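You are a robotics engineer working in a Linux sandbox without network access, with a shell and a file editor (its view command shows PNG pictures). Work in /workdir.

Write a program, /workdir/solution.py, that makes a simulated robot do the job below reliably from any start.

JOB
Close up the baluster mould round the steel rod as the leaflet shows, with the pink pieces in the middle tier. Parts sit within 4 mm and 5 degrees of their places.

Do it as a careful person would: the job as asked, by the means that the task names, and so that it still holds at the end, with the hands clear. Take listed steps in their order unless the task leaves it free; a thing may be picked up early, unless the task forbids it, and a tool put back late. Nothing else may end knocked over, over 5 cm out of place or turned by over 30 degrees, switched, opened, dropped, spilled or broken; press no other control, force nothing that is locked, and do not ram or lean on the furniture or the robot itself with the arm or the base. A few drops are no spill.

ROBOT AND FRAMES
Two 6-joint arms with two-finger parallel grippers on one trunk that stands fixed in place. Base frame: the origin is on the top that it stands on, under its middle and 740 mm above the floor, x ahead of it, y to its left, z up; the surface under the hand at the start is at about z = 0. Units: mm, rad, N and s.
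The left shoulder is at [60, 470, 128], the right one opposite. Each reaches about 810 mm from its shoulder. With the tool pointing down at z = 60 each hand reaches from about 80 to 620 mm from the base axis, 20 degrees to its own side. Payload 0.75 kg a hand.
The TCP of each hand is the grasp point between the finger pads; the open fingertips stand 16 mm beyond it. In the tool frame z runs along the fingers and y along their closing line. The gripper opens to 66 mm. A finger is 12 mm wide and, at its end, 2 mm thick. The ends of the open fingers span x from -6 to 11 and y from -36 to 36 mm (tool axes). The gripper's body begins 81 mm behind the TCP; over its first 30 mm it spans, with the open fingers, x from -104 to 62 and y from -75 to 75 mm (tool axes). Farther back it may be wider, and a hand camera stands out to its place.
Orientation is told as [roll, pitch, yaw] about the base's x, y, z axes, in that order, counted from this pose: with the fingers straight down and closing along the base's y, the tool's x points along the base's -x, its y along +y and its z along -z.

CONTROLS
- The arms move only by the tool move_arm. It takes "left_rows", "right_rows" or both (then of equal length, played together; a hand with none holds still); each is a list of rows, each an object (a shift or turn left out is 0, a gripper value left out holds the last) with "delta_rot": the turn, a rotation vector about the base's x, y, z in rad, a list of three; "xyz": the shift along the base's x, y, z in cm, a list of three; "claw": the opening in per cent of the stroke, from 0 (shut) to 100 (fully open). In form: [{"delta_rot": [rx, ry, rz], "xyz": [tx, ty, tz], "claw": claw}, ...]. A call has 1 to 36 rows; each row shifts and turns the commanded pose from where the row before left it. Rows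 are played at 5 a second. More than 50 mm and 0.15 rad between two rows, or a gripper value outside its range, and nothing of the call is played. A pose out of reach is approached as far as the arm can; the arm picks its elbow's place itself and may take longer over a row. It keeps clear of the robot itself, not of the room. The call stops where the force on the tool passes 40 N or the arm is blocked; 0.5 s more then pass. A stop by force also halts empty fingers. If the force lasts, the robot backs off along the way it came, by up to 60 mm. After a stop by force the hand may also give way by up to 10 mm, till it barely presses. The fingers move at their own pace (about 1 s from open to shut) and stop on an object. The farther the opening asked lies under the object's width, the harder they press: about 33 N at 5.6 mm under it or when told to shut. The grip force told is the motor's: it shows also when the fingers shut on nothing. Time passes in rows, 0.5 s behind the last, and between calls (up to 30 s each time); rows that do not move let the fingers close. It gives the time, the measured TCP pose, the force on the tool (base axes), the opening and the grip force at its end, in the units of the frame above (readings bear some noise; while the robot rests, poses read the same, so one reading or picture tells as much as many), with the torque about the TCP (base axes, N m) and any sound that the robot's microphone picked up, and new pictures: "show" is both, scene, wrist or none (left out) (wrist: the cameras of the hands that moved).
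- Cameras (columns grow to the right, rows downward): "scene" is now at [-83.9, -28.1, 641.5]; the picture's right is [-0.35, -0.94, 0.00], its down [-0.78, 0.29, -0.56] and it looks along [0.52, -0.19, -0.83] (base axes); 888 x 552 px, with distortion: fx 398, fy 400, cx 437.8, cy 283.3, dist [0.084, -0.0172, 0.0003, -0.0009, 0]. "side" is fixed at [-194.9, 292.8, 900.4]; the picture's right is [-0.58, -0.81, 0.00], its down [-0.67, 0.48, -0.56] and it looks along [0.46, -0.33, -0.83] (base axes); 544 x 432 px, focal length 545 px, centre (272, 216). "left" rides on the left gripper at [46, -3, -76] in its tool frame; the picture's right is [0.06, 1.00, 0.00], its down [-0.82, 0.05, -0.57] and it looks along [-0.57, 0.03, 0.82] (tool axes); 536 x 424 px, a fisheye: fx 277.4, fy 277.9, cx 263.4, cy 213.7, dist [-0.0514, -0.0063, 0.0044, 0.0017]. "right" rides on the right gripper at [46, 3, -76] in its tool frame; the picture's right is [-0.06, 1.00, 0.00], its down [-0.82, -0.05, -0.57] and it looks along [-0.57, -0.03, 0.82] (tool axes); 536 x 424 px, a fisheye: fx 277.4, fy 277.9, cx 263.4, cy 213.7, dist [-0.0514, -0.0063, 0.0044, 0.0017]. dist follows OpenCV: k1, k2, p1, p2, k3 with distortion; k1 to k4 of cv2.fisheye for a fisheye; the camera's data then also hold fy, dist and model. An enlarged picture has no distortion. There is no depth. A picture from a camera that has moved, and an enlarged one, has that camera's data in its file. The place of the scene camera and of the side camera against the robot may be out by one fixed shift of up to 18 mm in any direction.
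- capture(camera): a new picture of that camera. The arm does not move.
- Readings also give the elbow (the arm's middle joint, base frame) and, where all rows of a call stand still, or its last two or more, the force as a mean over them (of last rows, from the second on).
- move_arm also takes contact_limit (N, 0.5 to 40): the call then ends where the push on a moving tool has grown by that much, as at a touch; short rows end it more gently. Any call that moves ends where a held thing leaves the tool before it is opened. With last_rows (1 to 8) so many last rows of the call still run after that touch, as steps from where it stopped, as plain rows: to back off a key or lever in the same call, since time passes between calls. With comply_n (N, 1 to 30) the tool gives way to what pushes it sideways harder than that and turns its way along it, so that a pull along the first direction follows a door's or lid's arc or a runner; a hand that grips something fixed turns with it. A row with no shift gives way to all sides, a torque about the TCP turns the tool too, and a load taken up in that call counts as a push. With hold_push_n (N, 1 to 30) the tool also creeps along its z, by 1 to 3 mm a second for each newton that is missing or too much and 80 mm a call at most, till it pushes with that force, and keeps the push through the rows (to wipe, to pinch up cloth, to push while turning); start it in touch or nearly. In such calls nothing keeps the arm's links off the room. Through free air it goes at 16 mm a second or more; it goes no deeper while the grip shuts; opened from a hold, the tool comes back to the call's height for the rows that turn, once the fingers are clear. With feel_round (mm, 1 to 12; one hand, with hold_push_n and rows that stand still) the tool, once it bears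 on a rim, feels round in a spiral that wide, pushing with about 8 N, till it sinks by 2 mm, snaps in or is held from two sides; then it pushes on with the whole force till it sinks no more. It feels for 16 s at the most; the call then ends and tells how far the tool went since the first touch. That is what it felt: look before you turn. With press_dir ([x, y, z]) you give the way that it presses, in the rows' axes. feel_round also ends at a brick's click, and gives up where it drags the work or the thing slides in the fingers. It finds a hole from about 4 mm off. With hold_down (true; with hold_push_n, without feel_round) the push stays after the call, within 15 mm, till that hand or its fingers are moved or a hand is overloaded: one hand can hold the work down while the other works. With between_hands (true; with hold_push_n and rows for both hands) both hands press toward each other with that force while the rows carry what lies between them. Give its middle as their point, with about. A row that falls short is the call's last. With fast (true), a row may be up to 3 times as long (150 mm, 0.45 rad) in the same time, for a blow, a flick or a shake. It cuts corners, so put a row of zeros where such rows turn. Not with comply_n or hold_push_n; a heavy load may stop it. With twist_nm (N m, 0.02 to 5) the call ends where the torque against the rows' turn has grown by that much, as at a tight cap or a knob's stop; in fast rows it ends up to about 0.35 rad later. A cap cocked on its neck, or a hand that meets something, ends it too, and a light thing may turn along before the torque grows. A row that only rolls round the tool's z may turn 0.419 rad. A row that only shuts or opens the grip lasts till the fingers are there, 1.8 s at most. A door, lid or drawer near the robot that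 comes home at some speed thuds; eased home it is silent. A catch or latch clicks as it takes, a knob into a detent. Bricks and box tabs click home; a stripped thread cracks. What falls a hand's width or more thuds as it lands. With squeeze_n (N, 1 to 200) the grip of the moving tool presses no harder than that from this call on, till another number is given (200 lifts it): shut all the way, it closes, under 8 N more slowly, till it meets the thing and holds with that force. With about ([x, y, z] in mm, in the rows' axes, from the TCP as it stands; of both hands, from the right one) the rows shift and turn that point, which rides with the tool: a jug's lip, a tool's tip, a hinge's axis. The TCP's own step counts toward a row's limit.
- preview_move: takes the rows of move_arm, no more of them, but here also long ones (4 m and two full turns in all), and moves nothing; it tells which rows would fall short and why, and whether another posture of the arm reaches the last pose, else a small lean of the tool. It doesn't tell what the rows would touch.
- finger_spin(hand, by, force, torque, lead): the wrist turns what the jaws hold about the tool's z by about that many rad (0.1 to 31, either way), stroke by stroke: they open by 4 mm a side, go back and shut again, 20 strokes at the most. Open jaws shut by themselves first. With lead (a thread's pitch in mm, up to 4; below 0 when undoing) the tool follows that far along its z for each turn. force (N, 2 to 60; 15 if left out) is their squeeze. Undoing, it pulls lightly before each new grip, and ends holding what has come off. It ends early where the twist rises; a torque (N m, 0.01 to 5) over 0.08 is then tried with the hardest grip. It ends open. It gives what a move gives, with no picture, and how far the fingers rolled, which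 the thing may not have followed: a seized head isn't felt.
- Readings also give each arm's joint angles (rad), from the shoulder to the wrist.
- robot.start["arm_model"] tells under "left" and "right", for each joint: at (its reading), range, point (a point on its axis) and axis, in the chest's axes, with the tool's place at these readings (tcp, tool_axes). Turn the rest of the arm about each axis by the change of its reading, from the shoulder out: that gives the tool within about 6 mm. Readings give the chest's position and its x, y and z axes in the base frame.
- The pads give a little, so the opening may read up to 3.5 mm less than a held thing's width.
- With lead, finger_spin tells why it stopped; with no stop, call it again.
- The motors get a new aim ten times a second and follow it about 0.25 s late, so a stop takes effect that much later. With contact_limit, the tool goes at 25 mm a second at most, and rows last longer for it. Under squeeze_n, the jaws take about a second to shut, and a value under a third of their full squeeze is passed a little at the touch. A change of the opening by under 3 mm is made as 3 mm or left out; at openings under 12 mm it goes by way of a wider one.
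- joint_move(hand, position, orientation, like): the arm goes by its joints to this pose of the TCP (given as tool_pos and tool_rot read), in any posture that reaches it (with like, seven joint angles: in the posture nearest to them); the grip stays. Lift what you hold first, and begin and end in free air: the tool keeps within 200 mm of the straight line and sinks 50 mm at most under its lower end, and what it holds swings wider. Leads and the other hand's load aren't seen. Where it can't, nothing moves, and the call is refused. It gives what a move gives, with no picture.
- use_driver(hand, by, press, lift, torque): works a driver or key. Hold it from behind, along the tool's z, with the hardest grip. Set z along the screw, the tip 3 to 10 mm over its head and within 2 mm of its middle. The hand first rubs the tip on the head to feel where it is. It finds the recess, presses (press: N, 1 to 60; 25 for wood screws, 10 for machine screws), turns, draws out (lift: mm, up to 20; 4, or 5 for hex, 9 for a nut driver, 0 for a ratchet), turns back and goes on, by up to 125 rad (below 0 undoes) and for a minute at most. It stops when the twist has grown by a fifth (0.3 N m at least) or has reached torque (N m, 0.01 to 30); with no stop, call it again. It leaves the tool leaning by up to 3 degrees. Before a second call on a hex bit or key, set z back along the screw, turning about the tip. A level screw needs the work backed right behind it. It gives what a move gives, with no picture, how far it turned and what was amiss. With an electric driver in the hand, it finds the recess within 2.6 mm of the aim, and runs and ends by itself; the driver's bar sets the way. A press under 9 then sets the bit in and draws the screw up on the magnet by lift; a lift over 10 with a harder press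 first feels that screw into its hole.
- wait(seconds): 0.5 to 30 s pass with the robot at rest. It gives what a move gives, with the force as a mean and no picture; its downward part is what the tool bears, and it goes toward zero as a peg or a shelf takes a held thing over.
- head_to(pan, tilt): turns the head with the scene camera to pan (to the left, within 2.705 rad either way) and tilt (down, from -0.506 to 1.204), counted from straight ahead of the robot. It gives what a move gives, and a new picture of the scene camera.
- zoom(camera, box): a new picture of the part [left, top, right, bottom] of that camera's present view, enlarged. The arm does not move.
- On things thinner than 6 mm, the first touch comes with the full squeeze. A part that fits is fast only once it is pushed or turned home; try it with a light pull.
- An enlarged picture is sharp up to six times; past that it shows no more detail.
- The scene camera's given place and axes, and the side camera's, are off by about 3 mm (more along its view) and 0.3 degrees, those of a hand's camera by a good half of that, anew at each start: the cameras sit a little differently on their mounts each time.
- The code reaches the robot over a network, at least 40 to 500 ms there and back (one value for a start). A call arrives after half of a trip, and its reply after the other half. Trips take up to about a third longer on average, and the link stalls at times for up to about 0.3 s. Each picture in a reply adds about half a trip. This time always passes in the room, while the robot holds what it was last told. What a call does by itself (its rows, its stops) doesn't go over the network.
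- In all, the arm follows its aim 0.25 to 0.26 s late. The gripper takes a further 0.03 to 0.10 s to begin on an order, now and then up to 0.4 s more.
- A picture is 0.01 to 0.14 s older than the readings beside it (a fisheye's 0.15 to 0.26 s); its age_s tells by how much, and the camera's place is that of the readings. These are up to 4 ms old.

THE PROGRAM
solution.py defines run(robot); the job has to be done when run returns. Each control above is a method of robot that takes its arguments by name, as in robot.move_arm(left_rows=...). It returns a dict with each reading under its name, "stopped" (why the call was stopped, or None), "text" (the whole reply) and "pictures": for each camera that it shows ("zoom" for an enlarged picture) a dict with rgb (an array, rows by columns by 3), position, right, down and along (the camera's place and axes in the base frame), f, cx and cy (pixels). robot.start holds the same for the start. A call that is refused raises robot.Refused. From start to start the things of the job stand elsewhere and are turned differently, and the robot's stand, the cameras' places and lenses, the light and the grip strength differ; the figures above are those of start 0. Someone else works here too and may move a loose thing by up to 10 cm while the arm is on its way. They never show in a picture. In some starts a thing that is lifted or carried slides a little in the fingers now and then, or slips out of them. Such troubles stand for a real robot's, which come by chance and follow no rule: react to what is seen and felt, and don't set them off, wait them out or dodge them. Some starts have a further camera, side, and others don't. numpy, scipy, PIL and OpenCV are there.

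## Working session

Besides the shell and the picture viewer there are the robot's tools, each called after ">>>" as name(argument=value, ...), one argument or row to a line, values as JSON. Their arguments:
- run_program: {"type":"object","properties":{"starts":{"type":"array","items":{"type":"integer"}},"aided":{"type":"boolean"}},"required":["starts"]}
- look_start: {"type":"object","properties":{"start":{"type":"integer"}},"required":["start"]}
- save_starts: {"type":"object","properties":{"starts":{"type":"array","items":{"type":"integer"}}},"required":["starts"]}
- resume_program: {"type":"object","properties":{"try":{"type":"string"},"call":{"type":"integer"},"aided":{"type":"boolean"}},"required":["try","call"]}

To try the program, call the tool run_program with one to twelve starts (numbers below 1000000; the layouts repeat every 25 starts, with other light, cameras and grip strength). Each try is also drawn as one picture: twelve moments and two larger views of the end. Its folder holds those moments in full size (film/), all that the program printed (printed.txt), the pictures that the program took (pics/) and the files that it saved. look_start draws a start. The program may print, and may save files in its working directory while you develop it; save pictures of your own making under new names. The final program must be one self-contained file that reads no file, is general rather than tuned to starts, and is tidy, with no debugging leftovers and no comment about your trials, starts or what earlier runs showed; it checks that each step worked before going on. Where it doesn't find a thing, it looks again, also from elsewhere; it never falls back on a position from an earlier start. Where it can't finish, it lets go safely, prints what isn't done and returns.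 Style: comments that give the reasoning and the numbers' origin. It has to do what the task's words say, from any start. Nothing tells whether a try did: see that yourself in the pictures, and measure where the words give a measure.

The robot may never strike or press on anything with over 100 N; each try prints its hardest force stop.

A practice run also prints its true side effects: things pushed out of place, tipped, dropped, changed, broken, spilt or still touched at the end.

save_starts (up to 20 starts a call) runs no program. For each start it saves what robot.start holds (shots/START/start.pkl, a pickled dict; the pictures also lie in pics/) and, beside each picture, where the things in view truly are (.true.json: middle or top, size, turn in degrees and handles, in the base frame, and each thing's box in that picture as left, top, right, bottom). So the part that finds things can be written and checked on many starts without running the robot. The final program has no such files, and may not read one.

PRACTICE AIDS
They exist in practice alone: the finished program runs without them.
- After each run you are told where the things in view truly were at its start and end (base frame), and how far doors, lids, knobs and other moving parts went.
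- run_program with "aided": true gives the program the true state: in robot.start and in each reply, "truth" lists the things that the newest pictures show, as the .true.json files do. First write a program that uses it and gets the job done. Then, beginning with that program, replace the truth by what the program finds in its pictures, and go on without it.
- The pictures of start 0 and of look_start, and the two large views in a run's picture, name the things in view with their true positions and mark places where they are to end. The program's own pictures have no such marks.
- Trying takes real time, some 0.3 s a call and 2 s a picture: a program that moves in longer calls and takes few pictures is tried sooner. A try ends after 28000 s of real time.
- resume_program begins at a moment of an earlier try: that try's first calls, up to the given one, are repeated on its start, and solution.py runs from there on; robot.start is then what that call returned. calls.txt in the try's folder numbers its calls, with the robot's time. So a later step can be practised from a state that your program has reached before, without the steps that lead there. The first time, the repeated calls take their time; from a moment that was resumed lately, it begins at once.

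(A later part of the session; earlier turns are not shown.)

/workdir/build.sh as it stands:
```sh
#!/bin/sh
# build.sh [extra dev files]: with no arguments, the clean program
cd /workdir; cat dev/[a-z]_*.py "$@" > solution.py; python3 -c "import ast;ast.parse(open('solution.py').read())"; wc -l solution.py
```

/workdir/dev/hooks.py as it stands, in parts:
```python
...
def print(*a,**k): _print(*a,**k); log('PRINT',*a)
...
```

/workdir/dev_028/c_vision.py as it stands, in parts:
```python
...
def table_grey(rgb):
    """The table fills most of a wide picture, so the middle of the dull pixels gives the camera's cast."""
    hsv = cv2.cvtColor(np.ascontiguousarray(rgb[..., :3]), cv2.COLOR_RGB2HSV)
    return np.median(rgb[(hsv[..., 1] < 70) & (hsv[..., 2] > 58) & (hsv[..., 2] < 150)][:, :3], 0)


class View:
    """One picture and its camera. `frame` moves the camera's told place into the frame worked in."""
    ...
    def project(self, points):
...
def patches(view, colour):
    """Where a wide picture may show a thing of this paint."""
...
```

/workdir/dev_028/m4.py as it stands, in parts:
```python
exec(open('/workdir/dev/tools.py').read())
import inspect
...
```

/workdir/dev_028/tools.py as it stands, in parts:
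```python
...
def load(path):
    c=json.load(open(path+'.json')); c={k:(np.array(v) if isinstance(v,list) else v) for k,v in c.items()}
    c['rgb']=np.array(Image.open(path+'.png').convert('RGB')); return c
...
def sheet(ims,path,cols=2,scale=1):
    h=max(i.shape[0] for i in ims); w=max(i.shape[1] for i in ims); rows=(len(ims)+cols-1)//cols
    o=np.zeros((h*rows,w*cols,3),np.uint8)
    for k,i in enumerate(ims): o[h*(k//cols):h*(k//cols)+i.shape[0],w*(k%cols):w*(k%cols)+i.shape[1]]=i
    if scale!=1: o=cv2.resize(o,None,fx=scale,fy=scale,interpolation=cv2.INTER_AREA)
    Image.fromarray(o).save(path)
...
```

```bash
cd /workdir; for r in runs/032_*; do echo "== $r"; grep -E "PRINT|SHIFT|PICK|REHEARSE|PLACED|choose" $r/log.txt | awk '/REHEARSE/{n++;next} {if(n){print "   (" n " rehearsals refused)"; n=0} print}' | grep -v "choose [0-9]\.[0-9]s" | cut -c1-150 | sed -n '9,40p'; done
```

```text
== runs/032_start20
[225 t456] PICK pink half left lean12u cost2.7 [456.9 209.4  -0.5] r[ -0.    0.3 116.4] entry (0, 48, 38)
[258 t538] PLACED far half of tier 2 [ 0.9 -0.3 -0. ] [-0.1 -0.1  0.5]
[266 t538] PICK pink half left lean4u cost4.2 [213.1 444.8  -0.4] r[  0.   -0.1 -81.5] entry (0, 48, 38)
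[274 t565] PRINT setback: the left arm can't reach there
   (12 rehearsals refused)
[299 t575]   choose 24.0s
[299 t575] SHIFT to [330.  301.9   0. ] r[  0.   0. 180.] white half left lean36u cost2.4 [324.1 420.9  -0.2] r[ 0.   0.1 90.8] entry (0, 0, 45)
[341 t668] PICK pink half left lean28u cost1.6 [213.2 444.9  -0.4] r[  0.   -0.1 -81.5] entry (0, 48, 38)
[372 t761] PLACED near half of tier 2 [ 0.4 -0.3 -0.6] [-0.1 -0.2  0.7]
[380 t778] PICK frame right lean24u cost1.2 [ 180.6 -257.9   -0.6] r[-0.1  0.  54.7] entry (0, 0, 110)
[420 t864] PLACED upper frame [-0.9 -0.9 -0.4] [-0.1 -0.   0.3]
[427 t882] PICK white half left lean28u cost0.8 [330.1 301.7  -0.2] r[  0.3  -0.2 180. ] entry (0, 48, 38)
[461 t968] PLACED far half of tier 3 [-1.  -0.8 -0.2] [-0.1 -0.1 -0.2]
[466 t968] PICK white half left lean20u cost2.1 [130.7 205.1  -0.2] r[  0.  -0. -65.] entry (0, 48, 38)
[497 t1050] PLACED near half of tier 3 [-0.9 -0.9 -1.6] [-0.1 -0.2  1.8]
[502 t1068] PICK top plate right lean24u cost0.7 [ 458.4 -155.     0.3] r[  0.1  -0.  -85.1] entry (0, 0, 60)
[535 t1144] PLACED top plate [-1.2 -0.8 -0.5] [ 0.3 -0.1  1.5]
[538 t1144] PICK spout right lean40u cost3.2 [ 317.8 -320.2    0.1] r[ -0.   -0.1 -28.5] entry (0, 0, 50.5)
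[579 t1230] PLACED spout [0.8 0.1 0.3] [-0.  -0.1 -0. ]
[583 t1238] PRINT the mould is closed
[583 t1238] PRINT left 0 calls 583 real 1702 cpu 258
== runs/032_start45
[180 t327] PICK frame right lean32d cost1.5 [170.2 -81.4  -0.1] r[  0.1  -0.1 -12.4] entry (0, 0, 160)
[218 t421] PLACED lower frame [-0.1  1.2  0.2] [-0.2  0.1  0.1]
[228 t439] PICK pink half left lean12u cost2.8 [440.1 208.2  -0.4] r[ -0.    0.4 116.2] entry (0, 48, 38)
[245 t472] PRINT setback: it left the fingers
[261 t480] PICK pink half left lean12d cost3.1 [439.3 205.2  -0.1] r[ -0.1   0.1 111.8] entry (0, 48, 38)
[294 t565] PLACED far half of tier 2 [ 1.9 -1.3 -0.2] [-0.3 -0.1  0.3]
[302 t565] SHIFT to [330.  301.9   0. ] r[  0.   0. 180.] white half left lean28u cost1.8 [308.3 420.1  -0.4] r[-0.   0.2 90.5] entry (0, 0, 45)
[345 t634] PICK pink half left lean28u cost1.6 [197.6 444.4  -0.6] r[  0.1  -0.2 -81.7] entry (0, 48, 38)
[383 t733] PLACED near half of tier 2 [ 1.7 -0.7 -1. ] [-0.1 -0.1  2. ]
[391 t750] PICK frame right lean24u cost1.2 [ 162.2 -257.9    0.1] r[-0.3  0.2 54.4] entry (0, 0, 110)
[429 t834] PLACED upper frame [ 0.8 -0.8 -0.2] [-0.3 -0.   1. ]
[436 t851] PICK white half left lean28u cost0.8 [329.5 303.3   0.1] r[  -0.4    0.2 -179.4] entry (0, 48, 38)
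[474 t939] PLACED far half of tier 3 [ 2.  -0.2  0.2] [-0.2 -0.1  0.6]
[479 t939] PICK white half left lean20u cost1.9 [114.2 205.4  -0.1] r[ -0.1  -0.1 -65.2] entry (0, 48, 38)
[518 t1032] PLACED near half of tier 3 [ 1.8 -1.1 -0.6] [-0.2 -0.2  2.7]
[523 t1049] PICK top plate right lean24u cost0.7 [ 440.5 -156.2    0.6] r[  0.   -0.2 -85.4] entry (0, 0, 60)
[563 t1138] PLACED top plate [ 1.2 -0.1 -0. ] [0.2 0.  1.5]
[566 t1138] PICK spout right lean40u cost3.2 [ 299.5 -321.     0.4] r[ -0.1  -0.1 -28.3] entry (0, 0, 50.5)
[605 t1224] PLACED spout [-0.  -1.1  0.4] [-0.1  0.  -0. ]
[609 t1232] PRINT the mould is closed
[609 t1232] PRINT left 0 calls 609 real 1707 cpu 233
== runs/032_start70
[214 t400] PICK pink half left lean12u cost2.8 [436.6 229.8   0.1] r[ -0.   -0.1 116.8] entry (0, 48, 38)
[246 t478] PLACED far half of tier 2 [ 0.4 -0.7  0.4] [0.1 0.  0.7]
[254 t478] SHIFT to [330.  301.9   0. ] r[  0.   0. 180.] white half left lean28u cost1.9 [303.6 441.2   0.4] r[ 0.1 -0.1 91. ] entry (0, 0, 45)
[297 t549] PICK pink half left lean28u cost2.3 [192.4 464.6   0.6] r[ -0.1   0.1 -81.2] entry (0, 48, 38)
[327 t639] PLACED near half of tier 2 [ 1.4 -1.2 -0.4] [ 0.1 -0.3  1.7]
[335 t655] PICK frame right lean24u cost1.2 [ 162.1 -238.6   -0.8] r[ 0.  -0.1 54.9] entry (0, 0, 110)
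[370 t731] PLACED upper frame [ 0.8 -0.3  0.2] [0.1 0.1 1.1]
[377 t748] PICK white half left lean28u cost0.8 [329.4 302.3   0.9] r[  -0.     0.  -179.9] entry (0, 48, 38)
[406 t818] PLACED far half of tier 3 [ 0.7 -2.3  0.2] [0.1 0.  0.9]
[411 t818] PICK white half left lean20u cost2.0 [110.7 224.2   0.4] r[  0.    0.1 -64.8] entry (0, 48, 38)
[423 t854] PRINT setback: it left the fingers
[465 t864] PICK white half left lean20u cost1.8 [110.4 223.4  -0.2] r[ -0.1   0.1 -63.8] entry (0, 48, 38)
[496 t979] PLACED near half of tier 3 [ 1.2 -1.2 -0.2] [0.1 0.  1.8]
[501 t997] PICK top plate right lean24u cost0.7 [ 439.4 -134.8   -0. ] r[ -0.    0.2 -84.9] entry (0, 0, 60)
[536 t1076] PLACED top plate [ 0.5 -0.1 -0.2] [-0.  -0.1  0.9]
[539 t1076] PICK spout right lean40u cost3.3 [ 299.5 -300.3   -0.3] r[  0.1   0.1 -30.3] entry (0, 0, 50.5)
[573 t1152] PLACED spout [-0.1  0.6  0.6] [0.1 0.  0. ]
[577 t1160] PRINT the mould is closed
[577 t1160] PRINT left 0 calls 577 real 1602 cpu 245
== runs/032_start95
[244 t499] PICK pink half left lean36u cost2.0 [217.3 462.6   0.5] r[ -0.    0.2 -81.4] entry (0, 48, 38)
[274 t565] PLACED far half of tier 2 [ 0.3 -1.3  0.5] [ 0.  -0.   0.6]
[282 t565] PICK pink half left lean28u cost0.7 [460.4 226.7   0.2] r[ -0.1  -0.1 116.6] entry (0, 48, 38)
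[314 t652] PLACED near half of tier 2 [ 2.  -1.   0.1] [0.1 0.  1. ]
[322 t668] PICK frame right lean24u cost1.2 [ 183.7 -240.4   -0.4] r[ 0.1 -0.1 54.7] entry (0, 0, 110)
[356 t745] PLACED upper frame [ 1. -0.  0.] [0.1 0.  0.7]
[362 t745]   choose 11.7s
[363 t768] PICK white half left lean28u cost1.7 [328.3 438.7   0.5] r[ 0.1 -0.1 90.8] entry (0, 48, 38)
[394 t852] PLACED far half of tier 3 [-0.3  1.1  0.3] [ 0.1  0.  -0.2]
[399 t852] PICK white half left lean20u cost2.2 [134.4 222.5   0.6] r[ -0.    0.1 -65. ] entry (0, 48, 38)
[429 t933] PLACED near half of tier 3 [ 2.  -1.  -0.3] [0.2 0.  1.3]
[434 t951] PICK top plate right lean24u cost0.7 [ 461.5 -137.9    0. ] r[ -0.    0.2 -85.2] entry (0, 0, 60)
[467 t1028] PLACED top plate [0.2 0.1 0.5] [ 0.  -0.3  0.2]
[470 t1028] PICK spout right lean40u cost3.3 [ 320.8 -302.8   -0.2] r[  0.    0.1 -29.9] entry (0, 0, 50.5)
[508 t1119] PLACED spout [0.8 0.9 1. ] [0.1 0.  0. ]
[512 t1128] PRINT the mould is closed
[512 t1128] PRINT left 0 calls 512 real 1600 cpu 240
```

```bash
cd /workdir; rm -rf dev_032; cp -r dev dev_032; ./build.sh; awk 'length>120{print FILENAME": "FNR}' solution.py
```

```text
1999 solution.py
```

>>> run_program(
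  starts=[21,22,23,24],
)

```text
start 21: the program ran to its end; ended at 176 s after 145 calls; force stops 0; side effects: none; picture: runs/033_start21/film.png
truly, at the start (base frame, mm): steel rod middle [500.0, 232.0, 101.0], turned -123.0 degrees; white mould piece middle [156.0, 75.0, 25.0], turned -131.0 degrees; white mould piece middle [402.0, 264.0, 25.0], turned 83.0 degrees; blue frame middle [138.0, -216.0, 8.0], turned 8.0 degrees; pink mould piece middle [168.0, 249.0, 25.0], turned -99.0 degrees; pink mould piece middle [372.0, 131.0, 25.0], turned 92.0 degrees; blue frame middle [259.0, -536.0, 8.0], turned 101.0 degrees; white mould piece middle [301.0, 99.0, 25.0], turned -94.0 degrees; white mould piece middle [325.0, 254.0, 25.0], turned 80.0 degrees; green top plate middle [404.0, -323.0, 10.0], turned -163.0 degrees; pouring spout middle [462.0, -556.0, 19.0], turned 96.0 degrees; rod holder middle [500.0, 232.0, 18.0], turned -123.0 degrees; leaflet middle [658.0, -64.0, 133.0], turned -95.0 degrees
truly, at the end (base frame, mm): steel rod middle [320.0, -100.0, 105.0], turned -119.0 degrees; white mould piece middle [156.0, 75.0, 25.0], turned -131.0 degrees; white mould piece middle [402.0, 264.0, 25.0], turned 83.0 degrees; blue frame middle [138.0, -216.0, 8.0], turned 8.0 degrees; pink mould piece middle [168.0, 249.0, 25.0], turned -99.0 degrees; pink mould piece middle [372.0, 131.0, 25.0], turned 92.0 degrees; blue frame middle [259.0, -536.0, 8.0], turned 101.0 degrees; white mould piece middle [301.0, 99.0, 25.0], turned -94.0 degrees; white mould piece middle [325.0, 254.0, 25.0], turned 80.0 degrees; green top plate middle [404.0, -323.0, 10.0], turned -163.0 degrees; pouring spout middle [462.0, -556.0, 19.0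], turned 96.0 degrees; rod holder middle [497.0, 234.0, 18.0], turned -123.0 degrees
setback: the far half of tier 1 isn't found
setback: the far half of tier 1 isn't found
setback: the far half of tier 1 isn't found
setback: the far half of tier 1 isn't found
setback: the far half of tier 1 isn't found
setback: the far half of tier 1 isn't found
setback: the far half of tier 1 isn't found
setback: the far half of tier 1 isn't found
not done: far half of tier 1, near half of tier 1, lower frame, far half of tier 2, near half of tier 2, upper frame, far half of tier 3, near half of tier 3, top plate, spout

start 22: the program ran to its end; ended at 869 s after 500 calls; force stops 0; side effects: none; picture: runs/033_start22/film.png
truly, at the start (base frame, mm): steel rod middle [494.0, 132.0, 101.0], turned -115.0 degrees; white mould piece middle [131.0, 40.0, 25.0], turned -115.0 degrees; white mould piece middle [417.0, 247.0, 25.0], turned 83.0 degrees; blue frame middle [109.0, -185.0, 8.0], turned 130.0 degrees; pink mould piece middle [123.0, 229.0, 25.0], turned -123.0 degrees; pink mould piece middle [461.0, 11.0, 25.0], turned 70.0 degrees; blue frame middle [277.0, -504.0, 8.0], turned 52.0 degrees; white mould piece middle [265.0, 75.0, 25.0], turned -67.0 degrees; white mould piece middle [320.0, 203.0, 25.0], turned 57.0 degrees; green top plate middle [396.0, -292.0, 10.0], turned -90.0 degrees; pouring spout middle [500.0, -485.0, 19.0], turned 24.0 degrees; rod holder middle [494.0, 132.0, 18.0], turned -115.0 degrees; leaflet middle [634.0, -165.0, 133.0], turned -87.0 degrees
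truly, at the end (base frame, mm): steel rod middle [320.0, -100.0, 105.0], turned -119.0 degrees; white mould piece middle [342.0, -100.0, 55.0], turned -89.0 degrees; white mould piece middle [298.0, -100.0, 55.0], turned 91.0 degrees; blue frame middle [321.0, -100.0, 80.0], turned 91.0 degrees; pink mould piece middle [343.0, -100.0, 105.0], turned -89.0 degrees; pink mould piece middle [299.0, -101.0, 105.0], turned 91.0 degrees; blue frame middle [320.0, -101.0, 130.0], turned -89.0 degrees; white mould piece middle [342.0, -101.0, 155.0], turned -89.0 degrees; white mould piece middle [298.0, -101.0, 155.0], turned 91.0 degrees; green top plate middle [319.0, -102.0, 182.0], turned -89.0 degrees; pouring spout middle [319.0, -101.0, 201.0], turned 51.0 degrees
setback: the white half isn't where it should be
the mould is closed

start 23: the program ran to its end; ended at 1110 s after 564 calls; force stops 0; side effects: none; picture: runs/033_start23/film.png
truly, at the start (base frame, mm): steel rod middle [489.0, 169.0, 101.0], turned -89.0 degrees; white mould piece middle [140.0, 60.0, 25.0], turned -74.0 degrees; white mould piece middle [388.0, 202.0, 25.0], turned 91.0 degrees; blue frame middle [86.0, -245.0, 8.0], turned 68.0 degrees; pink mould piece middle [172.0, 196.0, 25.0], turned -75.0 degrees; pink mould piece middle [417.0, 74.0, 25.0], turned 90.0 degrees; blue frame middle [251.0, -497.0, 8.0], turned 112.0 degrees; white mould piece middle [277.0, 104.0, 25.0], turned -91.0 degrees; white mould piece middle [313.0, 254.0, 25.0], turned 108.0 degrees; green top plate middle [500.0, -329.0, 10.0], turned -9.0 degrees; pouring spout middle [410.0, -462.0, 19.0], turned -173.0 degrees; rod holder middle [489.0, 169.0, 18.0], turned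 -89.0 degrees; leaflet middle [656.0, -15.0, 133.0], turned -95.0 degrees
truly, at the end (base frame, mm): steel rod middle [320.0, -100.0, 105.0], turned -105.0 degrees; white mould piece middle [342.0, -101.0, 155.0], turned -89.0 degrees; white mould piece middle [298.0, -101.0, 155.0], turned 91.0 degrees; blue frame middle [320.0, -100.0, 80.0], turned 90.0 degrees; pink mould piece middle [343.0, -100.0, 105.0], turned -90.0 degrees; pink mould piece middle [298.0, -100.0, 105.0], turned 90.0 degrees; blue frame middle [321.0, -100.0, 130.0], turned 91.0 degrees; white mould piece middle [342.0, -101.0, 55.0], turned -90.0 degrees; white mould piece middle [298.0, -101.0, 55.0], turned 90.0 degrees; green top plate middle [320.0, -100.0, 182.0], turned -90.0 degrees; pouring spout middle [321.0, -100.0, 201.0], turned -169.0 degrees; rod holder middle [490.0, 169.0, 18.0], turned -89.0 degrees
setback: it left the fingers
setback: it left the fingers
the mould is closed

start 24: the program ran to its end; ended at 1044 s after 515 calls; force stops 0; side effects: none; picture: runs/033_start24/film.png
truly, at the start (base frame, mm): steel rod middle [506.0, 184.0, 101.0], turned -82.0 degrees; white mould piece middle [133.0, -9.0, 25.0], turned -105.0 degrees; white mould piece middle [408.0, 248.0, 25.0], turned 79.0 degrees; blue frame middle [109.0, -198.0, 8.0], turned 112.0 degrees; pink mould piece middle [160.0, 144.0, 25.0], turned -72.0 degrees; pink mould piece middle [410.0, 103.0, 25.0], turned 105.0 degrees; blue frame middle [310.0, -544.0, 8.0], turned -116.0 degrees; white mould piece middle [302.0, 66.0, 25.0], turned -103.0 degrees; white mould piece middle [294.0, 213.0, 25.0], turned 91.0 degrees; green top plate middle [520.0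, -457.0, 10.0], turned 89.0 degrees; pouring spout middle [412.0, -277.0, 19.0], turned -92.0 degrees; leaflet middle [589.0, -92.0, 133.0], turned -98.0 degrees; rod holder middle [506.0, 184.0, 18.0], turned -82.0 degrees
truly, at the end (base frame, mm): steel rod middle [320.0, -100.0, 105.0], turned -105.0 degrees; white mould piece middle [343.0, -100.0, 55.0], turned -90.0 degrees; white mould piece middle [297.0, -98.0, 155.0], turned 90.0 degrees; blue frame middle [320.0, -98.0, 130.0], turned 90.0 degrees; pink mould piece middle [342.0, -99.0, 105.0], turned -90.0 degrees; pink mould piece middle [298.0, -99.0, 105.0], turned 90.0 degrees; blue frame middle [321.0, -99.0, 80.0], turned -90.0 degrees; white mould piece middle [341.0, -98.0, 155.0], turned -90.0 degrees; white mould piece middle [299.0, -100.0, 55.0], turned 90.0 degrees; green top plate middle [320.0, -99.0, 182.0], turned 90.0 degrees; pouring spout middle [320.0, -100.0, 201.0], turned -3.0 degrees; rod holder middle [506.0, 184.0, 18.0], turned -82.0 degrees
setback: the white half isn't where it should be
the mould is closed
```

View /workdir/runs/033_start21/film.png

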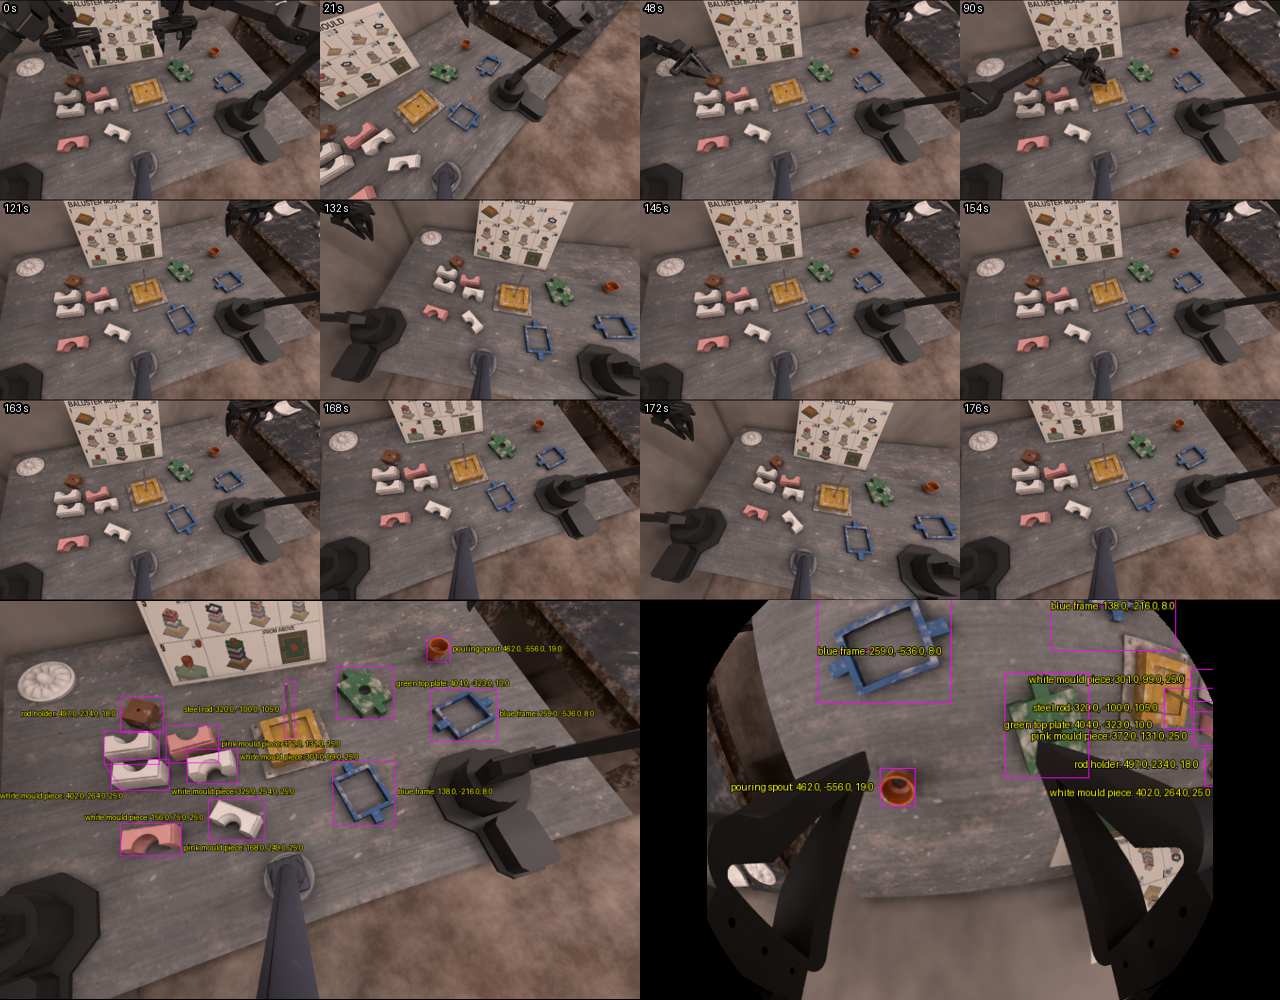

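```bash
cd /workdir; cat dev/c_vision.py; ls runs/033_start21/pics | grep png | head -40 | tr '\n' ' '; ls shots
```

```text
# ----------------------------------------------------------------------------- pictures
# Hue (degrees), saturation and value of each paint, in a picture scaled so that the table is grey at 1.
PAINTS = {
    "white": ((-60, 300), (0, 0.13), (1.35, 9)),
    "paper": ((-60, 300), (0, 0.13), (1.5, 9)),
    "pink": ((-14, 11), (0.17, 0.6), (0.7, 9)),
    "orange": ((8, 29), (0.63, 1), (0.4, 9)),
    "brown": ((13, 31), (0.33, 0.63), (0.4, 1.5)),
    "yellow": ((32, 58), (0.3, 1), (0.6, 9)),
    "green": ((100, 160), (0.14, 1), (0.3, 9)),
    "blue": ((198, 238), (0.18, 1), (0.3, 9)),
    "steel": ((-60, 300), (0, 0.3), (0.55, 9)),
}


def table_grey(rgb):
    """The table fills most of a wide picture, so the middle of the dull pixels gives the camera's cast."""
    hsv = cv2.cvtColor(np.ascontiguousarray(rgb[..., :3]), cv2.COLOR_RGB2HSV)
    return np.median(rgb[(hsv[..., 1] < 70) & (hsv[..., 2] > 58) & (hsv[..., 2] < 150)][:, :3], 0)


class View:
    """One picture and its camera. `frame` moves the camera's told place into the frame worked in."""

    def __init__(self, picture, frame=np.eye(4), grey=(96, 88, 84)):
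        axes = np.stack([picture[k] for k in ("right", "down", "along")], 1)
        self.T = frame @ pose(picture["position"], Rotation.from_matrix(axes).as_matrix())
        self.focal = np.array([picture["f"], picture.get("fy", picture["f"])])
        self.centre = np.array([picture["cx"], picture["cy"]]) - 0.5  # pixel centres count from 0
        self.dist = np.asarray(picture.get("dist", np.zeros(5)), float)
        self.fisheye = picture.get("model") == "fisheye"
        self.rgb = np.ascontiguousarray(picture["rgb"][..., :3])
        self.size = np.array(self.rgb.shape[1::-1])
        self.smooth = cv2.GaussianBlur(self.rgb.astype(np.float32), (0, 0), 0.8)
        self.hsv = cv2.cvtColor(self.smooth / np.float32(grey), cv2.COLOR_RGB2HSV)
        self.hsv[..., 0] = (self.hsv[..., 0] + 60) % 360 - 60
        self.gaps = {}

    @property
    def eye(self):
        return self.T[:3, 3]

    def moved(self, move):
        view = copy.copy(self)
        view.T = move @ self.T
        return view

    def paint(self, colour):
        low, high = np.array(PAINTS[colour], float).T
        return cv2.inRange(self.hsv, low, high) > 0

    def edge_gaps(self, colour):
        """For each of 8 directions, every pixel's distance from the nearest such edge that borders this paint."""
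        if colour not in self.gaps:
            dx, dy = (cv2.Sobel(self.smooth, cv2.CV_32F, *d) for d in ((1, 0), (0, 1)))
            channel = (dx * dx + dy * dy).argmax(-1)[..., None]
            dx, dy = (np.take_along_axis(d, channel, -1)[..., 0] for d in (dx, dy))
            edges = cv2.Canny(dx.astype(np.int16), dy.astype(np.int16), 12, 24, L2gradient=True) > 0
            painted = cv2.morphologyEx(self.paint(colour).astype(np.uint8), cv2.MORPH_OPEN, np.ones((2, 2)))
            edges &= cv2.dilate(painted, np.ones((9, 9))) > 0
            angle = np.arctan2(dy, dx)
            kinds = [edges & (abs(wrap(angle - k * np.pi / 8, np.pi)) < 0.35) for k in range(8)]
            self.gaps[colour] = np.stack([cv2.distanceTransform((~e).astype(np.uint8), cv2.DIST_L2, 3) for e in kinds])
        return self.gaps[colour]

    def project(self, points):
        q = (points - self.eye) @ self.T[:3, :3]
        k = self.dist
        if self.fisheye:
            r = np.maximum(radius_of(q), 1e-9)
            t = np.arctan2(r, q[..., 2])
            s = np.minimum(t * t, 2.0)
            xy = q[..., :2] * (t * (1 + s * (k[0] + s * (k[1] + s * (k[2] + s * k[3])))) / r)[..., None]
        else:
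            xy = q[..., :2] / np.maximum(q[..., 2:], 1.0)
            x, y = xy[..., 0], xy[..., 1]
            s = np.minimum(x * x + y * y, 3.0)
            skew = np.stack([2 * k[2] * x * y + k[3] * (s + 2 * x * x), 2 * k[3] * x * y + k[2] * (s + 2 * y * y)], -1)
            xy = xy * (1 + s * (k[0] + s * (k[1] + s * k[4])))[..., None] + skew
        return xy * self.focal + self.centre

    def shows(self, pixels, margin=4):
        inside = np.all((pixels > margin) & (pixels < self.size - 1 - margin), -1)
        if self.fisheye:  # the lens draws a circle as wide as the picture
            inside &= np.linalg.norm(pixels - self.centre, axis=-1) < self.size[0] / 2 - margin
        return inside

    def rays(self, pixels):
        K = np.array([[self.focal[0], 0, self.centre[0]], [0, self.focal[1], self.centre[1]], [0, 0, 1]])
        undo = cv2.fisheye.undistortPoints if self.fisheye else cv2.undistortPoints
        xy = undo(np.asarray(pixels, float).reshape(-1, 1, 2), K, self.dist)[:, 0]
        return np.c_[xy, np.ones(len(xy))] @ self.T[:3, :3].T

    def on_level(self, pixels, z):
        rays = self.rays(pixels)
        return self.eye + rays * (z - self.eye[2]) / np.minimum(rays[:, 2:], -1e-3)

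    def scale(self, point):
        """Pixels a millimetre at this point."""
        return self.focal[0] / norm(point - self.eye)


def sample(image, pixels):
    grid = pixels.reshape(len(pixels), -1, 2).astype(np.float32)
    values = cv2.remap(image, grid[..., 0], grid[..., 1], cv2.INTER_LINEAR, borderMode=cv2.BORDER_REPLICATE)
    return values.reshape(pixels.shape[:-1] + image.shape[2:])


RAY_STEPS = np.r_[0.6, 1.2, 2, 3, np.arange(4.5, 30, 1.5), np.arange(30, 130, 3.0), np.arange(130, 250, 6.0),
                  np.arange(250, 560, 20.0)]


def unhidden(points, eye, bodies):
    """Which points no body, given as (shape, pose), hides from the eye."""
    length = np.linalg.norm(eye - points, axis=1, keepdims=True)
    rays = (eye - points) / length
    free = np.ones(len(points), bool)
    for shape, T in bodies:
        # Only the steps inside a ball round the body are tested.
        toward = apply(T, shape.middle) - points
        nearest = np.sum(toward * rays, 1, keepdims=True)
        chord = (shape.reach + 1) ** 2 - np.sum(toward ** 2, 1, keepdims=True) + nearest ** 2
        ray, step = np.nonzero(((RAY_STEPS - nearest) ** 2 < chord) & (RAY_STEPS < 0.85 * length) & free[:, None])
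        free[ray[shape.solid(apply(inv(T), points[ray] + rays[ray] * RAY_STEPS[step, None]))]] = False
    return free


class Edges:
    """The edges of a part that one view can see, with how they move in the picture when the part does."""

    def __init__(self, view, shape, T, others, about):
        points, tangents = shape.edges(apply(inv(T), view.eye))
        world = apply(T, points)
        keep = view.shows(view.project(world))
        keep[keep] = unhidden(world[keep], view.eye, [(shape, T)] + list(others))
        world, tangents = world[keep], tangents[keep] @ T[:3, :3].T
        along = view.project(world + 0.5 * tangents) - view.project(world - 0.5 * tangents)
        length = np.linalg.norm(along, axis=1)
        clear = length > 0.25 * view.scale(about)  # an edge seen end on tells nothing
        self.view, self.local, world = view, points[keep][clear], world[clear]
        self.pixels = view.project(world)
        self.along = along[clear] / length[clear, None]
        self.normal = self.along @ np.array([[0.0, 1.0], [-1.0, 0.0]])
        shift = np.stack([view.project(world + 0.5 * e) - view.project(world - 0.5 * e) for e in np.eye(3)], -1)
        self.motion = np.concatenate([shift, np.cross((world - about)[:, None], shift)], -1)
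        self.across = np.einsum("nk,nkj->nj", self.normal, self.motion)

    def peaks(self, span):
        """Colour steps within `span` pixels across each edge point: their offsets, and weights from 0 to 1."""
        offsets = np.arange(-span - 2, span + 3, dtype=float)
        grid = (self.pixels[:, None, None] + offsets[:, None, None] * self.normal[:, None, None]
                + np.array([-3, -1.5, 0, 1.5, 3])[:, None] * self.along[:, None, None])
        profile = sample(self.view.smooth, grid).mean(2)
        slope = np.linalg.norm(profile[:, 2:] - profile[:, :-2], axis=-1)
        before, here, after = slope[:, :-2], slope[:, 1:-1], slope[:, 2:]
        top = (here > before) & (here >= after)
        fine = 0.5 * (before - after) / np.minimum(before - 2 * here + after, -1e-6)
        # Grain and the table's streaks give steps of up to about 6 grey levels.
        return offsets[2:-2] + np.where(top, fine, 0), np.where(top, here ** 4 / (here ** 4 + 8.0 ** 4), 0)


class Fit:
    """A part's pose, the share of its visible edges that the picture bears out, and their number."""

    def __init__(self, T, support=0.0, count=0):
        self.T, self.support, self.count = T, support, count

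    def good(self, least=0.62):
        """A right fit has 0.7 to 0.9 of its edges borne out; the rest are too faint to see."""
        return self.support >= least and self.count >= 20


def spread(shift, turn_degrees):
    """How far a guess may be off along and about x, y, z (one sigma)."""
    return np.maximum(np.r_[np.broadcast_to(shift, 3), np.radians(np.broadcast_to(turn_degrees, 3))], 1e-5)


def refine(sights, about, sigma, drift=0.0, widths=(3.0, 2.0, 1.4, 1.0)):
    """Pull edges onto the nearest colour steps, by up to two rigid moves round the point `about`.

    A sight is (view, shape, pose, what may hide it, signs). The signs say how each move shifts that shape against
    that camera: +1 for the move of the part itself, -1 for the move of the hand that carries the camera.
    `sigma` holds the moves softly to zero, or to -`drift`. Returns the moves and a Fit for each sight.
    """
    moves = [np.eye(4)] * (len(sigma) // 6)
    fits = [Fit(sight[2]) for sight in sights]
    for width in widths:
        seen = []
        for fit, (view, shape, T, others, signs) in zip(fits, sights):
            for move, sign in zip(moves, signs):
                T = {1: move, 0: np.eye(4), -1: inv(move)}[sign] @ T
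            edges = Edges(view, shape, T, others, about)
            fit.support, fit.count = 0.0, len(edges.pixels)
            if fit.count:
                seen.append((fit, np.kron(signs, edges.across), *edges.peaks(int(3 * width) + 1)))
        step = np.zeros(len(sigma))
        for _ in range(8):
            stiffness, pull = np.diag(sigma ** -2.0), -(drift + step) / sigma ** 2
            for fit, J, offsets, strength in seen:
                miss = offsets - (J @ step)[:, None]
                likely = strength * np.exp(-0.5 * (miss / width) ** 2)
                best = np.arange(len(J)), likely.argmax(1)
                weighted = J.T * likely[best] / 1.5 ** 2  # points on one edge share their error: 1.5 pixels each
                stiffness, pull = stiffness + weighted @ J, pull + weighted @ miss[best]
                fit.support = float(likely[best].mean())
            step += np.linalg.solve(stiffness, pull)
        moves = [nudged(move, part, about) for move, part in zip(moves, step.reshape(-1, 6))]
        drift = drift + step
    return moves, fits


def polish(view, shape, T, sigma, others=(), drift=0.0, widths=(3.0, 2.0, 1.4, 1.0)):
    """`refine` for one part in one picture."""
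    (move,), (fit,) = refine([(view, shape, T, others, (1,))], apply(T, shape.middle), sigma, drift, widths)
    fit.T = move @ T
    return fit


def search(view, shape, guess, sigma, others=(), pivot=None):
    """Fits of the part round a rough guess, best first: an annealed swarm of poses on the edge maps, then `refine`.

    The guess's turn is uncertain about `pivot`, which for a hand's camera is the hand and not the part.
    """
    about = apply(guess, shape.middle)
    edges = Edges(view, shape, guess, others, about)
    if len(edges.pixels) < 12:
        return [Fit(guess)]
    rng = np.random.default_rng(len(edges.pixels))
    some = rng.permutation(len(edges.pixels))[:160]
    pixels, motion = edges.pixels[some], edges.motion[some].reshape(-1, 6)
    kind = np.round(np.arctan2(edges.normal[some, 1], edges.normal[some, 0]) * 8 / np.pi).astype(int) % 8
    gaps = view.edge_gaps(shape.colour)
    root = np.diag(sigma)
    if pivot is not None:
        root[:3, 3:] = np.cross(root[3:, 3:].T, about - pivot).T
    # Stir the swarm by equal amounts in the picture, whichever way the pose changes.
    stiffness = root.T @ motion.T @ motion @ root / len(pixels)

    def merit(swarm, width):
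        at = pixels + (swarm @ root.T @ motion.T).reshape(len(swarm), -1, 2)
        u, v = np.moveaxis(np.clip(np.round(at), 0, view.size - 1).astype(int), -1, 0)
        return (1 / (1 + (gaps[kind, v, u] / width) ** 2)).mean(1) - 0.004 * (swarm ** 2).sum(1)

    swarm = rng.normal(size=(4000, 6)) * 1.2
    swarm[0] = 0
    widths = np.geomspace(np.clip(0.3 * np.sqrt(np.trace(stiffness)), 3, 14), 1.8, 9)
    score = merit(swarm, widths[0])
    tribes = []
    while len(tribes) < 6 and score.max() > -9:
        tribes.append(swarm[score.argmax()])
        apart = swarm - tribes[-1]
        score[np.einsum("ni,ij,nj->n", apart, stiffness, apart) < (1.5 * widths[0]) ** 2] = -10
    found = []
    for leader in tribes:
        kin = leader[None]
        for width in widths:
            stir = np.linalg.cholesky(np.linalg.inv(stiffness / (0.55 * width) ** 2 + 4 * np.eye(6)))
            kin = np.r_[kin, kin[rng.integers(len(kin), size=300)] + rng.normal(size=(300, 6)) @ stir.T]
            score = merit(kin, width)
            kin = kin[np.argsort(-score)[:10]]
        found.append((score.max(), kin[0]))
    found.sort(key=lambda f: -f[0])
    loose = np.sqrt((root ** 2).sum(1))
    fits = [polish(view, shape, nudged(guess, root @ step, about), loose, others, root @ step, (4, 3, 2, 1.4, 1))
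            for step in [np.zeros(6)] + [step for _, step in found[:3]]]
    return sorted(fits, key=lambda fit: -fit.support)


def silhouette(pixels, size):
    """The patch that these closely set pixels cover."""
    patch = np.zeros(size[::-1], np.uint8)
    patch[tuple(pixels[np.all((pixels >= 0) & (pixels < size), 1)].T[::-1])] = 1
    return cv2.morphologyEx(patch, cv2.MORPH_CLOSE, np.ones((5, 5)))


def patches(view, colour):
    """Where a wide picture may show a thing of this paint."""
    value = view.hsv[..., 2]
    if colour == "white":  # in an arm's shadow white is no brighter than the lit table, so compare it nearby
        return (view.hsv[..., 1] < 0.13) & (value > 1.35 / 80 * cv2.medianBlur(np.uint8(value * 80), 81).clip(55))
    if colour == "steel":  # as grey as the table, the rod shows only as a streak of gleam and shade, 4 pixels wide
        return view.paint(colour) & (abs(value * 80 / cv2.medianBlur(np.uint8(value * 80), 11).clip(40) - 1) > 0.08)
    if colour == "paper":  # fill in the drawings
        return cv2.morphologyEx(view.paint(colour).astype(np.uint8), cv2.MORPH_CLOSE, np.ones((1, 45)))
    return view.paint(colour)


def sightings(view, shape, stances, within, known=()):
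    """Rough poses of a part in a wide picture, best first: its silhouette is slid over its paint.

    `stances` are the poses tried, all round the origin; `within` tells which places on the table count.
    What the `known` bodies cover is left out.
    """
    rim = 300
    mask = patches(view, shape.colour)
    mask = np.pad(mask.astype(np.float32), rim, constant_values=0.4)  # what can't be seen speaks neither way
    for other, T in known:
        pixels = np.round(view.project(apply(T, other.filling))).astype(int) + rim
        mask[silhouette(pixels, view.size + 2 * rim) > 0] = 0.25
    level = apply(stances[0], shape.middle)[2]
    cell = int(np.clip(0.7 * shape.reach, 24, 60))
    found = []
    for u in range(0, view.size[0], cell):
        for v in range(0, view.size[1], cell):
            centre = view.on_level([u + cell / 2, v + cell / 2], level)[0]
            if (mask[rim + v:rim + v + cell, rim + u:rim + u + cell] > 0.5).mean() < 0.08 or not within(centre, 100):
                continue
            for stance in stances:
                middle = apply(stance, shape.middle)
                T = shifted(stance, (centre - middle) * [1, 1, 0])
                pixels = np.round(view.project(apply(T, shape.filling))).astype(int)
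                low, high = pixels.min(0) - 6, pixels.max(0) + 7
                slide = int(0.75 * cell)
                window = mask[max(rim + low[1] - slide, 0):rim + high[1] + slide,
                              max(rim + low[0] - slide, 0):rim + high[0] + slide]
                if window.shape != tuple(high - low + 2 * slide)[::-1]:
                    continue
                inside = silhouette(pixels - low, high - low)
                around = cv2.dilate(inside, np.ones((9, 9))) - inside
                weights = inside / inside.sum() - 0.8 * around / around.sum()  # a neighbour may fill a bit of the rim
                score = cv2.matchTemplate(window, weights.astype(np.float32), cv2.TM_CCORR)
                _, best, _, at = cv2.minMaxLoc(score)
                middle = apply(T, shape.middle)
                there = view.on_level(view.project(middle) + at - slide, middle[2])[0]
                if best > 0.3 and within(there, 0):
                    found.append((best, shifted(T, there - middle)))
    return sorted(found, key=lambda f: -f[0])


class Head:
    """The scene camera. `frame` takes out the error of its told place, once the base has been seen."""

    def __init__(self, robot):
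        self.robot, self.frame = robot, np.eye(4)
        self.picture = self.first = robot.start["pictures"]["scene"]
        self.home = self.angles = tuple(robot.start["head pan, tilt"])
        self.grey = table_grey(self.picture["rgb"])

    @property
    def last(self):
        return View(self.picture, self.frame, self.grey)

    def wide(self, angles):
        """A new picture with the head at this pan and tilt."""
        if angles == self.angles:
            reply = self.robot.capture(camera="scene")
        else:
            reply = self.robot.head_to(pan=float(angles[0]), tilt=float(angles[1]))
        self.picture, self.angles = reply["pictures"]["scene"], angles
        return self.last

    def settle(self, frame):
        """Take the present view, with this correction, as the usual one."""
        self.frame, self.first, self.home = frame, self.picture, self.angles

    def face(self, part):
        """Have a part in view, if possible with the head as it was when `frame` was measured."""
        view, angles = View(self.first, self.frame), self.home
        if view.shows(view.project(apply(part.T, part.shape.points))).mean() < 0.8:
            toward = part.middle - view.eye
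            angles = (np.arctan2(toward[1], toward[0]), min(np.arctan2(-toward[2], radius_of(toward)), 1.2))
        if angles != self.angles:
            self.wide(angles)

    def close(self, *bodies):
        """An enlarged picture round some parts: six times, which is still sharp, or as much as holds them."""
        view = self.last
        pixels = view.project(np.concatenate([apply(T, shape.points) for shape, T in bodies]))
        low, high = pixels.min(0) - 14, pixels.max(0) + 14
        size = np.round(view.size * np.clip(((high - low) / view.size).max(), 1 / 6, 1))
        corner = np.round(np.clip((low + high - size) / 2, 0, view.size - size))
        reply = self.robot.zoom(camera="scene", box=[int(v) for v in np.r_[corner, corner + size]])
        return View(reply["pictures"]["zoom"], self.frame, self.grey)


000_left.png 000_right.png 000_scene.png 000_side.png 005_scene.png 006_zoom.png 007_scene.png 008_zoom.png 009_zoom.png 010_zoom.png 011_zoom.png 012_zoom.png 013_scene.png 014_scene.png 015_scene.png 016_scene.png 017_zoom.png 018_zoom.png 019_zoom.png 020_zoom.png 021_zoom.png 027_left.png 028_zoom.png 030_left.png 032_zoom.png 037_left.png 038_zoom.png 043_left.png 044_zoom.png 047_left.png 048_zoom.png 051_left.png 052_zoom.png 055_left.png 056_zoom.png 060_left.png 062_zoom.png 064_left.png 065_zoom.png 068_left.png 0
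1
10
11
12
2
3
4
5
6
7
8
9
```

```bash
cd /workdir; cat > /tmp/d.py <<'E'
exec(open('/workdir/dev/tools.py').read())
d='runs/033_start21/pics/'
s=load(d+'000_scene'); g=table_grey(s['rgb']); print('grey',g, 'left',table_grey(load(d+'000_left')['rgb']),'right',table_grey(load(d+'000_right')['rgb']))
v=View(load(d+'007_scene'),grey=g)
for p in [(156,75,50),(402,264,50),(301,99,50),(325,254,50),(168,249,50),(372,131,50),(200,-60,0),(450,0,0),(100,150,0),(300,-400,0)]:
    u,w=np.round(v.project(np.array([p[0]+8*(1 if p[0]<310 else -1),p[1]+25,p[2]],float))).astype(int); print(p,(u,w),v.rgb[w,u],v.hsv[w,u])
ims=[v.rgb]+[np.dstack([np.uint8(patches(v,c)>0)*255]*3) for c in('white','pink','paper')]
sheet(ims,'v/t.jpg')
E
python3 /tmp/d.py
```

```text
grey [82. 65. 67.] left [79. 73. 71.] right [116. 104.  99.]
(156, 75, 50) (np.int64(308), np.int64(352)) [254 203 179] [62.6   0.15  3.12]
(402, 264, 50) (np.int64(169), np.int64(262)) [249 190 168] [43.99  0.2   2.85]
(301, 99, 50) (np.int64(279), np.int64(277)) [77 39 32] [16.41  0.51  0.95]
(325, 254, 50) (np.int64(177), np.int64(299)) [233 176 154] [43.48  0.2   2.75]
(168, 249, 50) (np.int64(182), np.int64(383)) [145  72  60] [15.91  0.42  1.95]
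(372, 131, 50) (np.int64(255), np.int64(256)) [143  83  71] [20.2   0.35  1.93]
(200, -60, 0) (np.int64(391), np.int64(315)) [135 100  88] [40.45  0.2   1.64]
(450, 0, 0) (np.int64(330), np.int64(220)) [120  92  81] [45.75  0.18  1.46]
(100, 150, 0) (np.int64(272), np.int64(413)) [122  92  82] [42.58  0.18  1.47]
(300, -400, 0) (np.int64(544), np.int64(222)) [144 109  96] [44.91  0.18  1.77]
```

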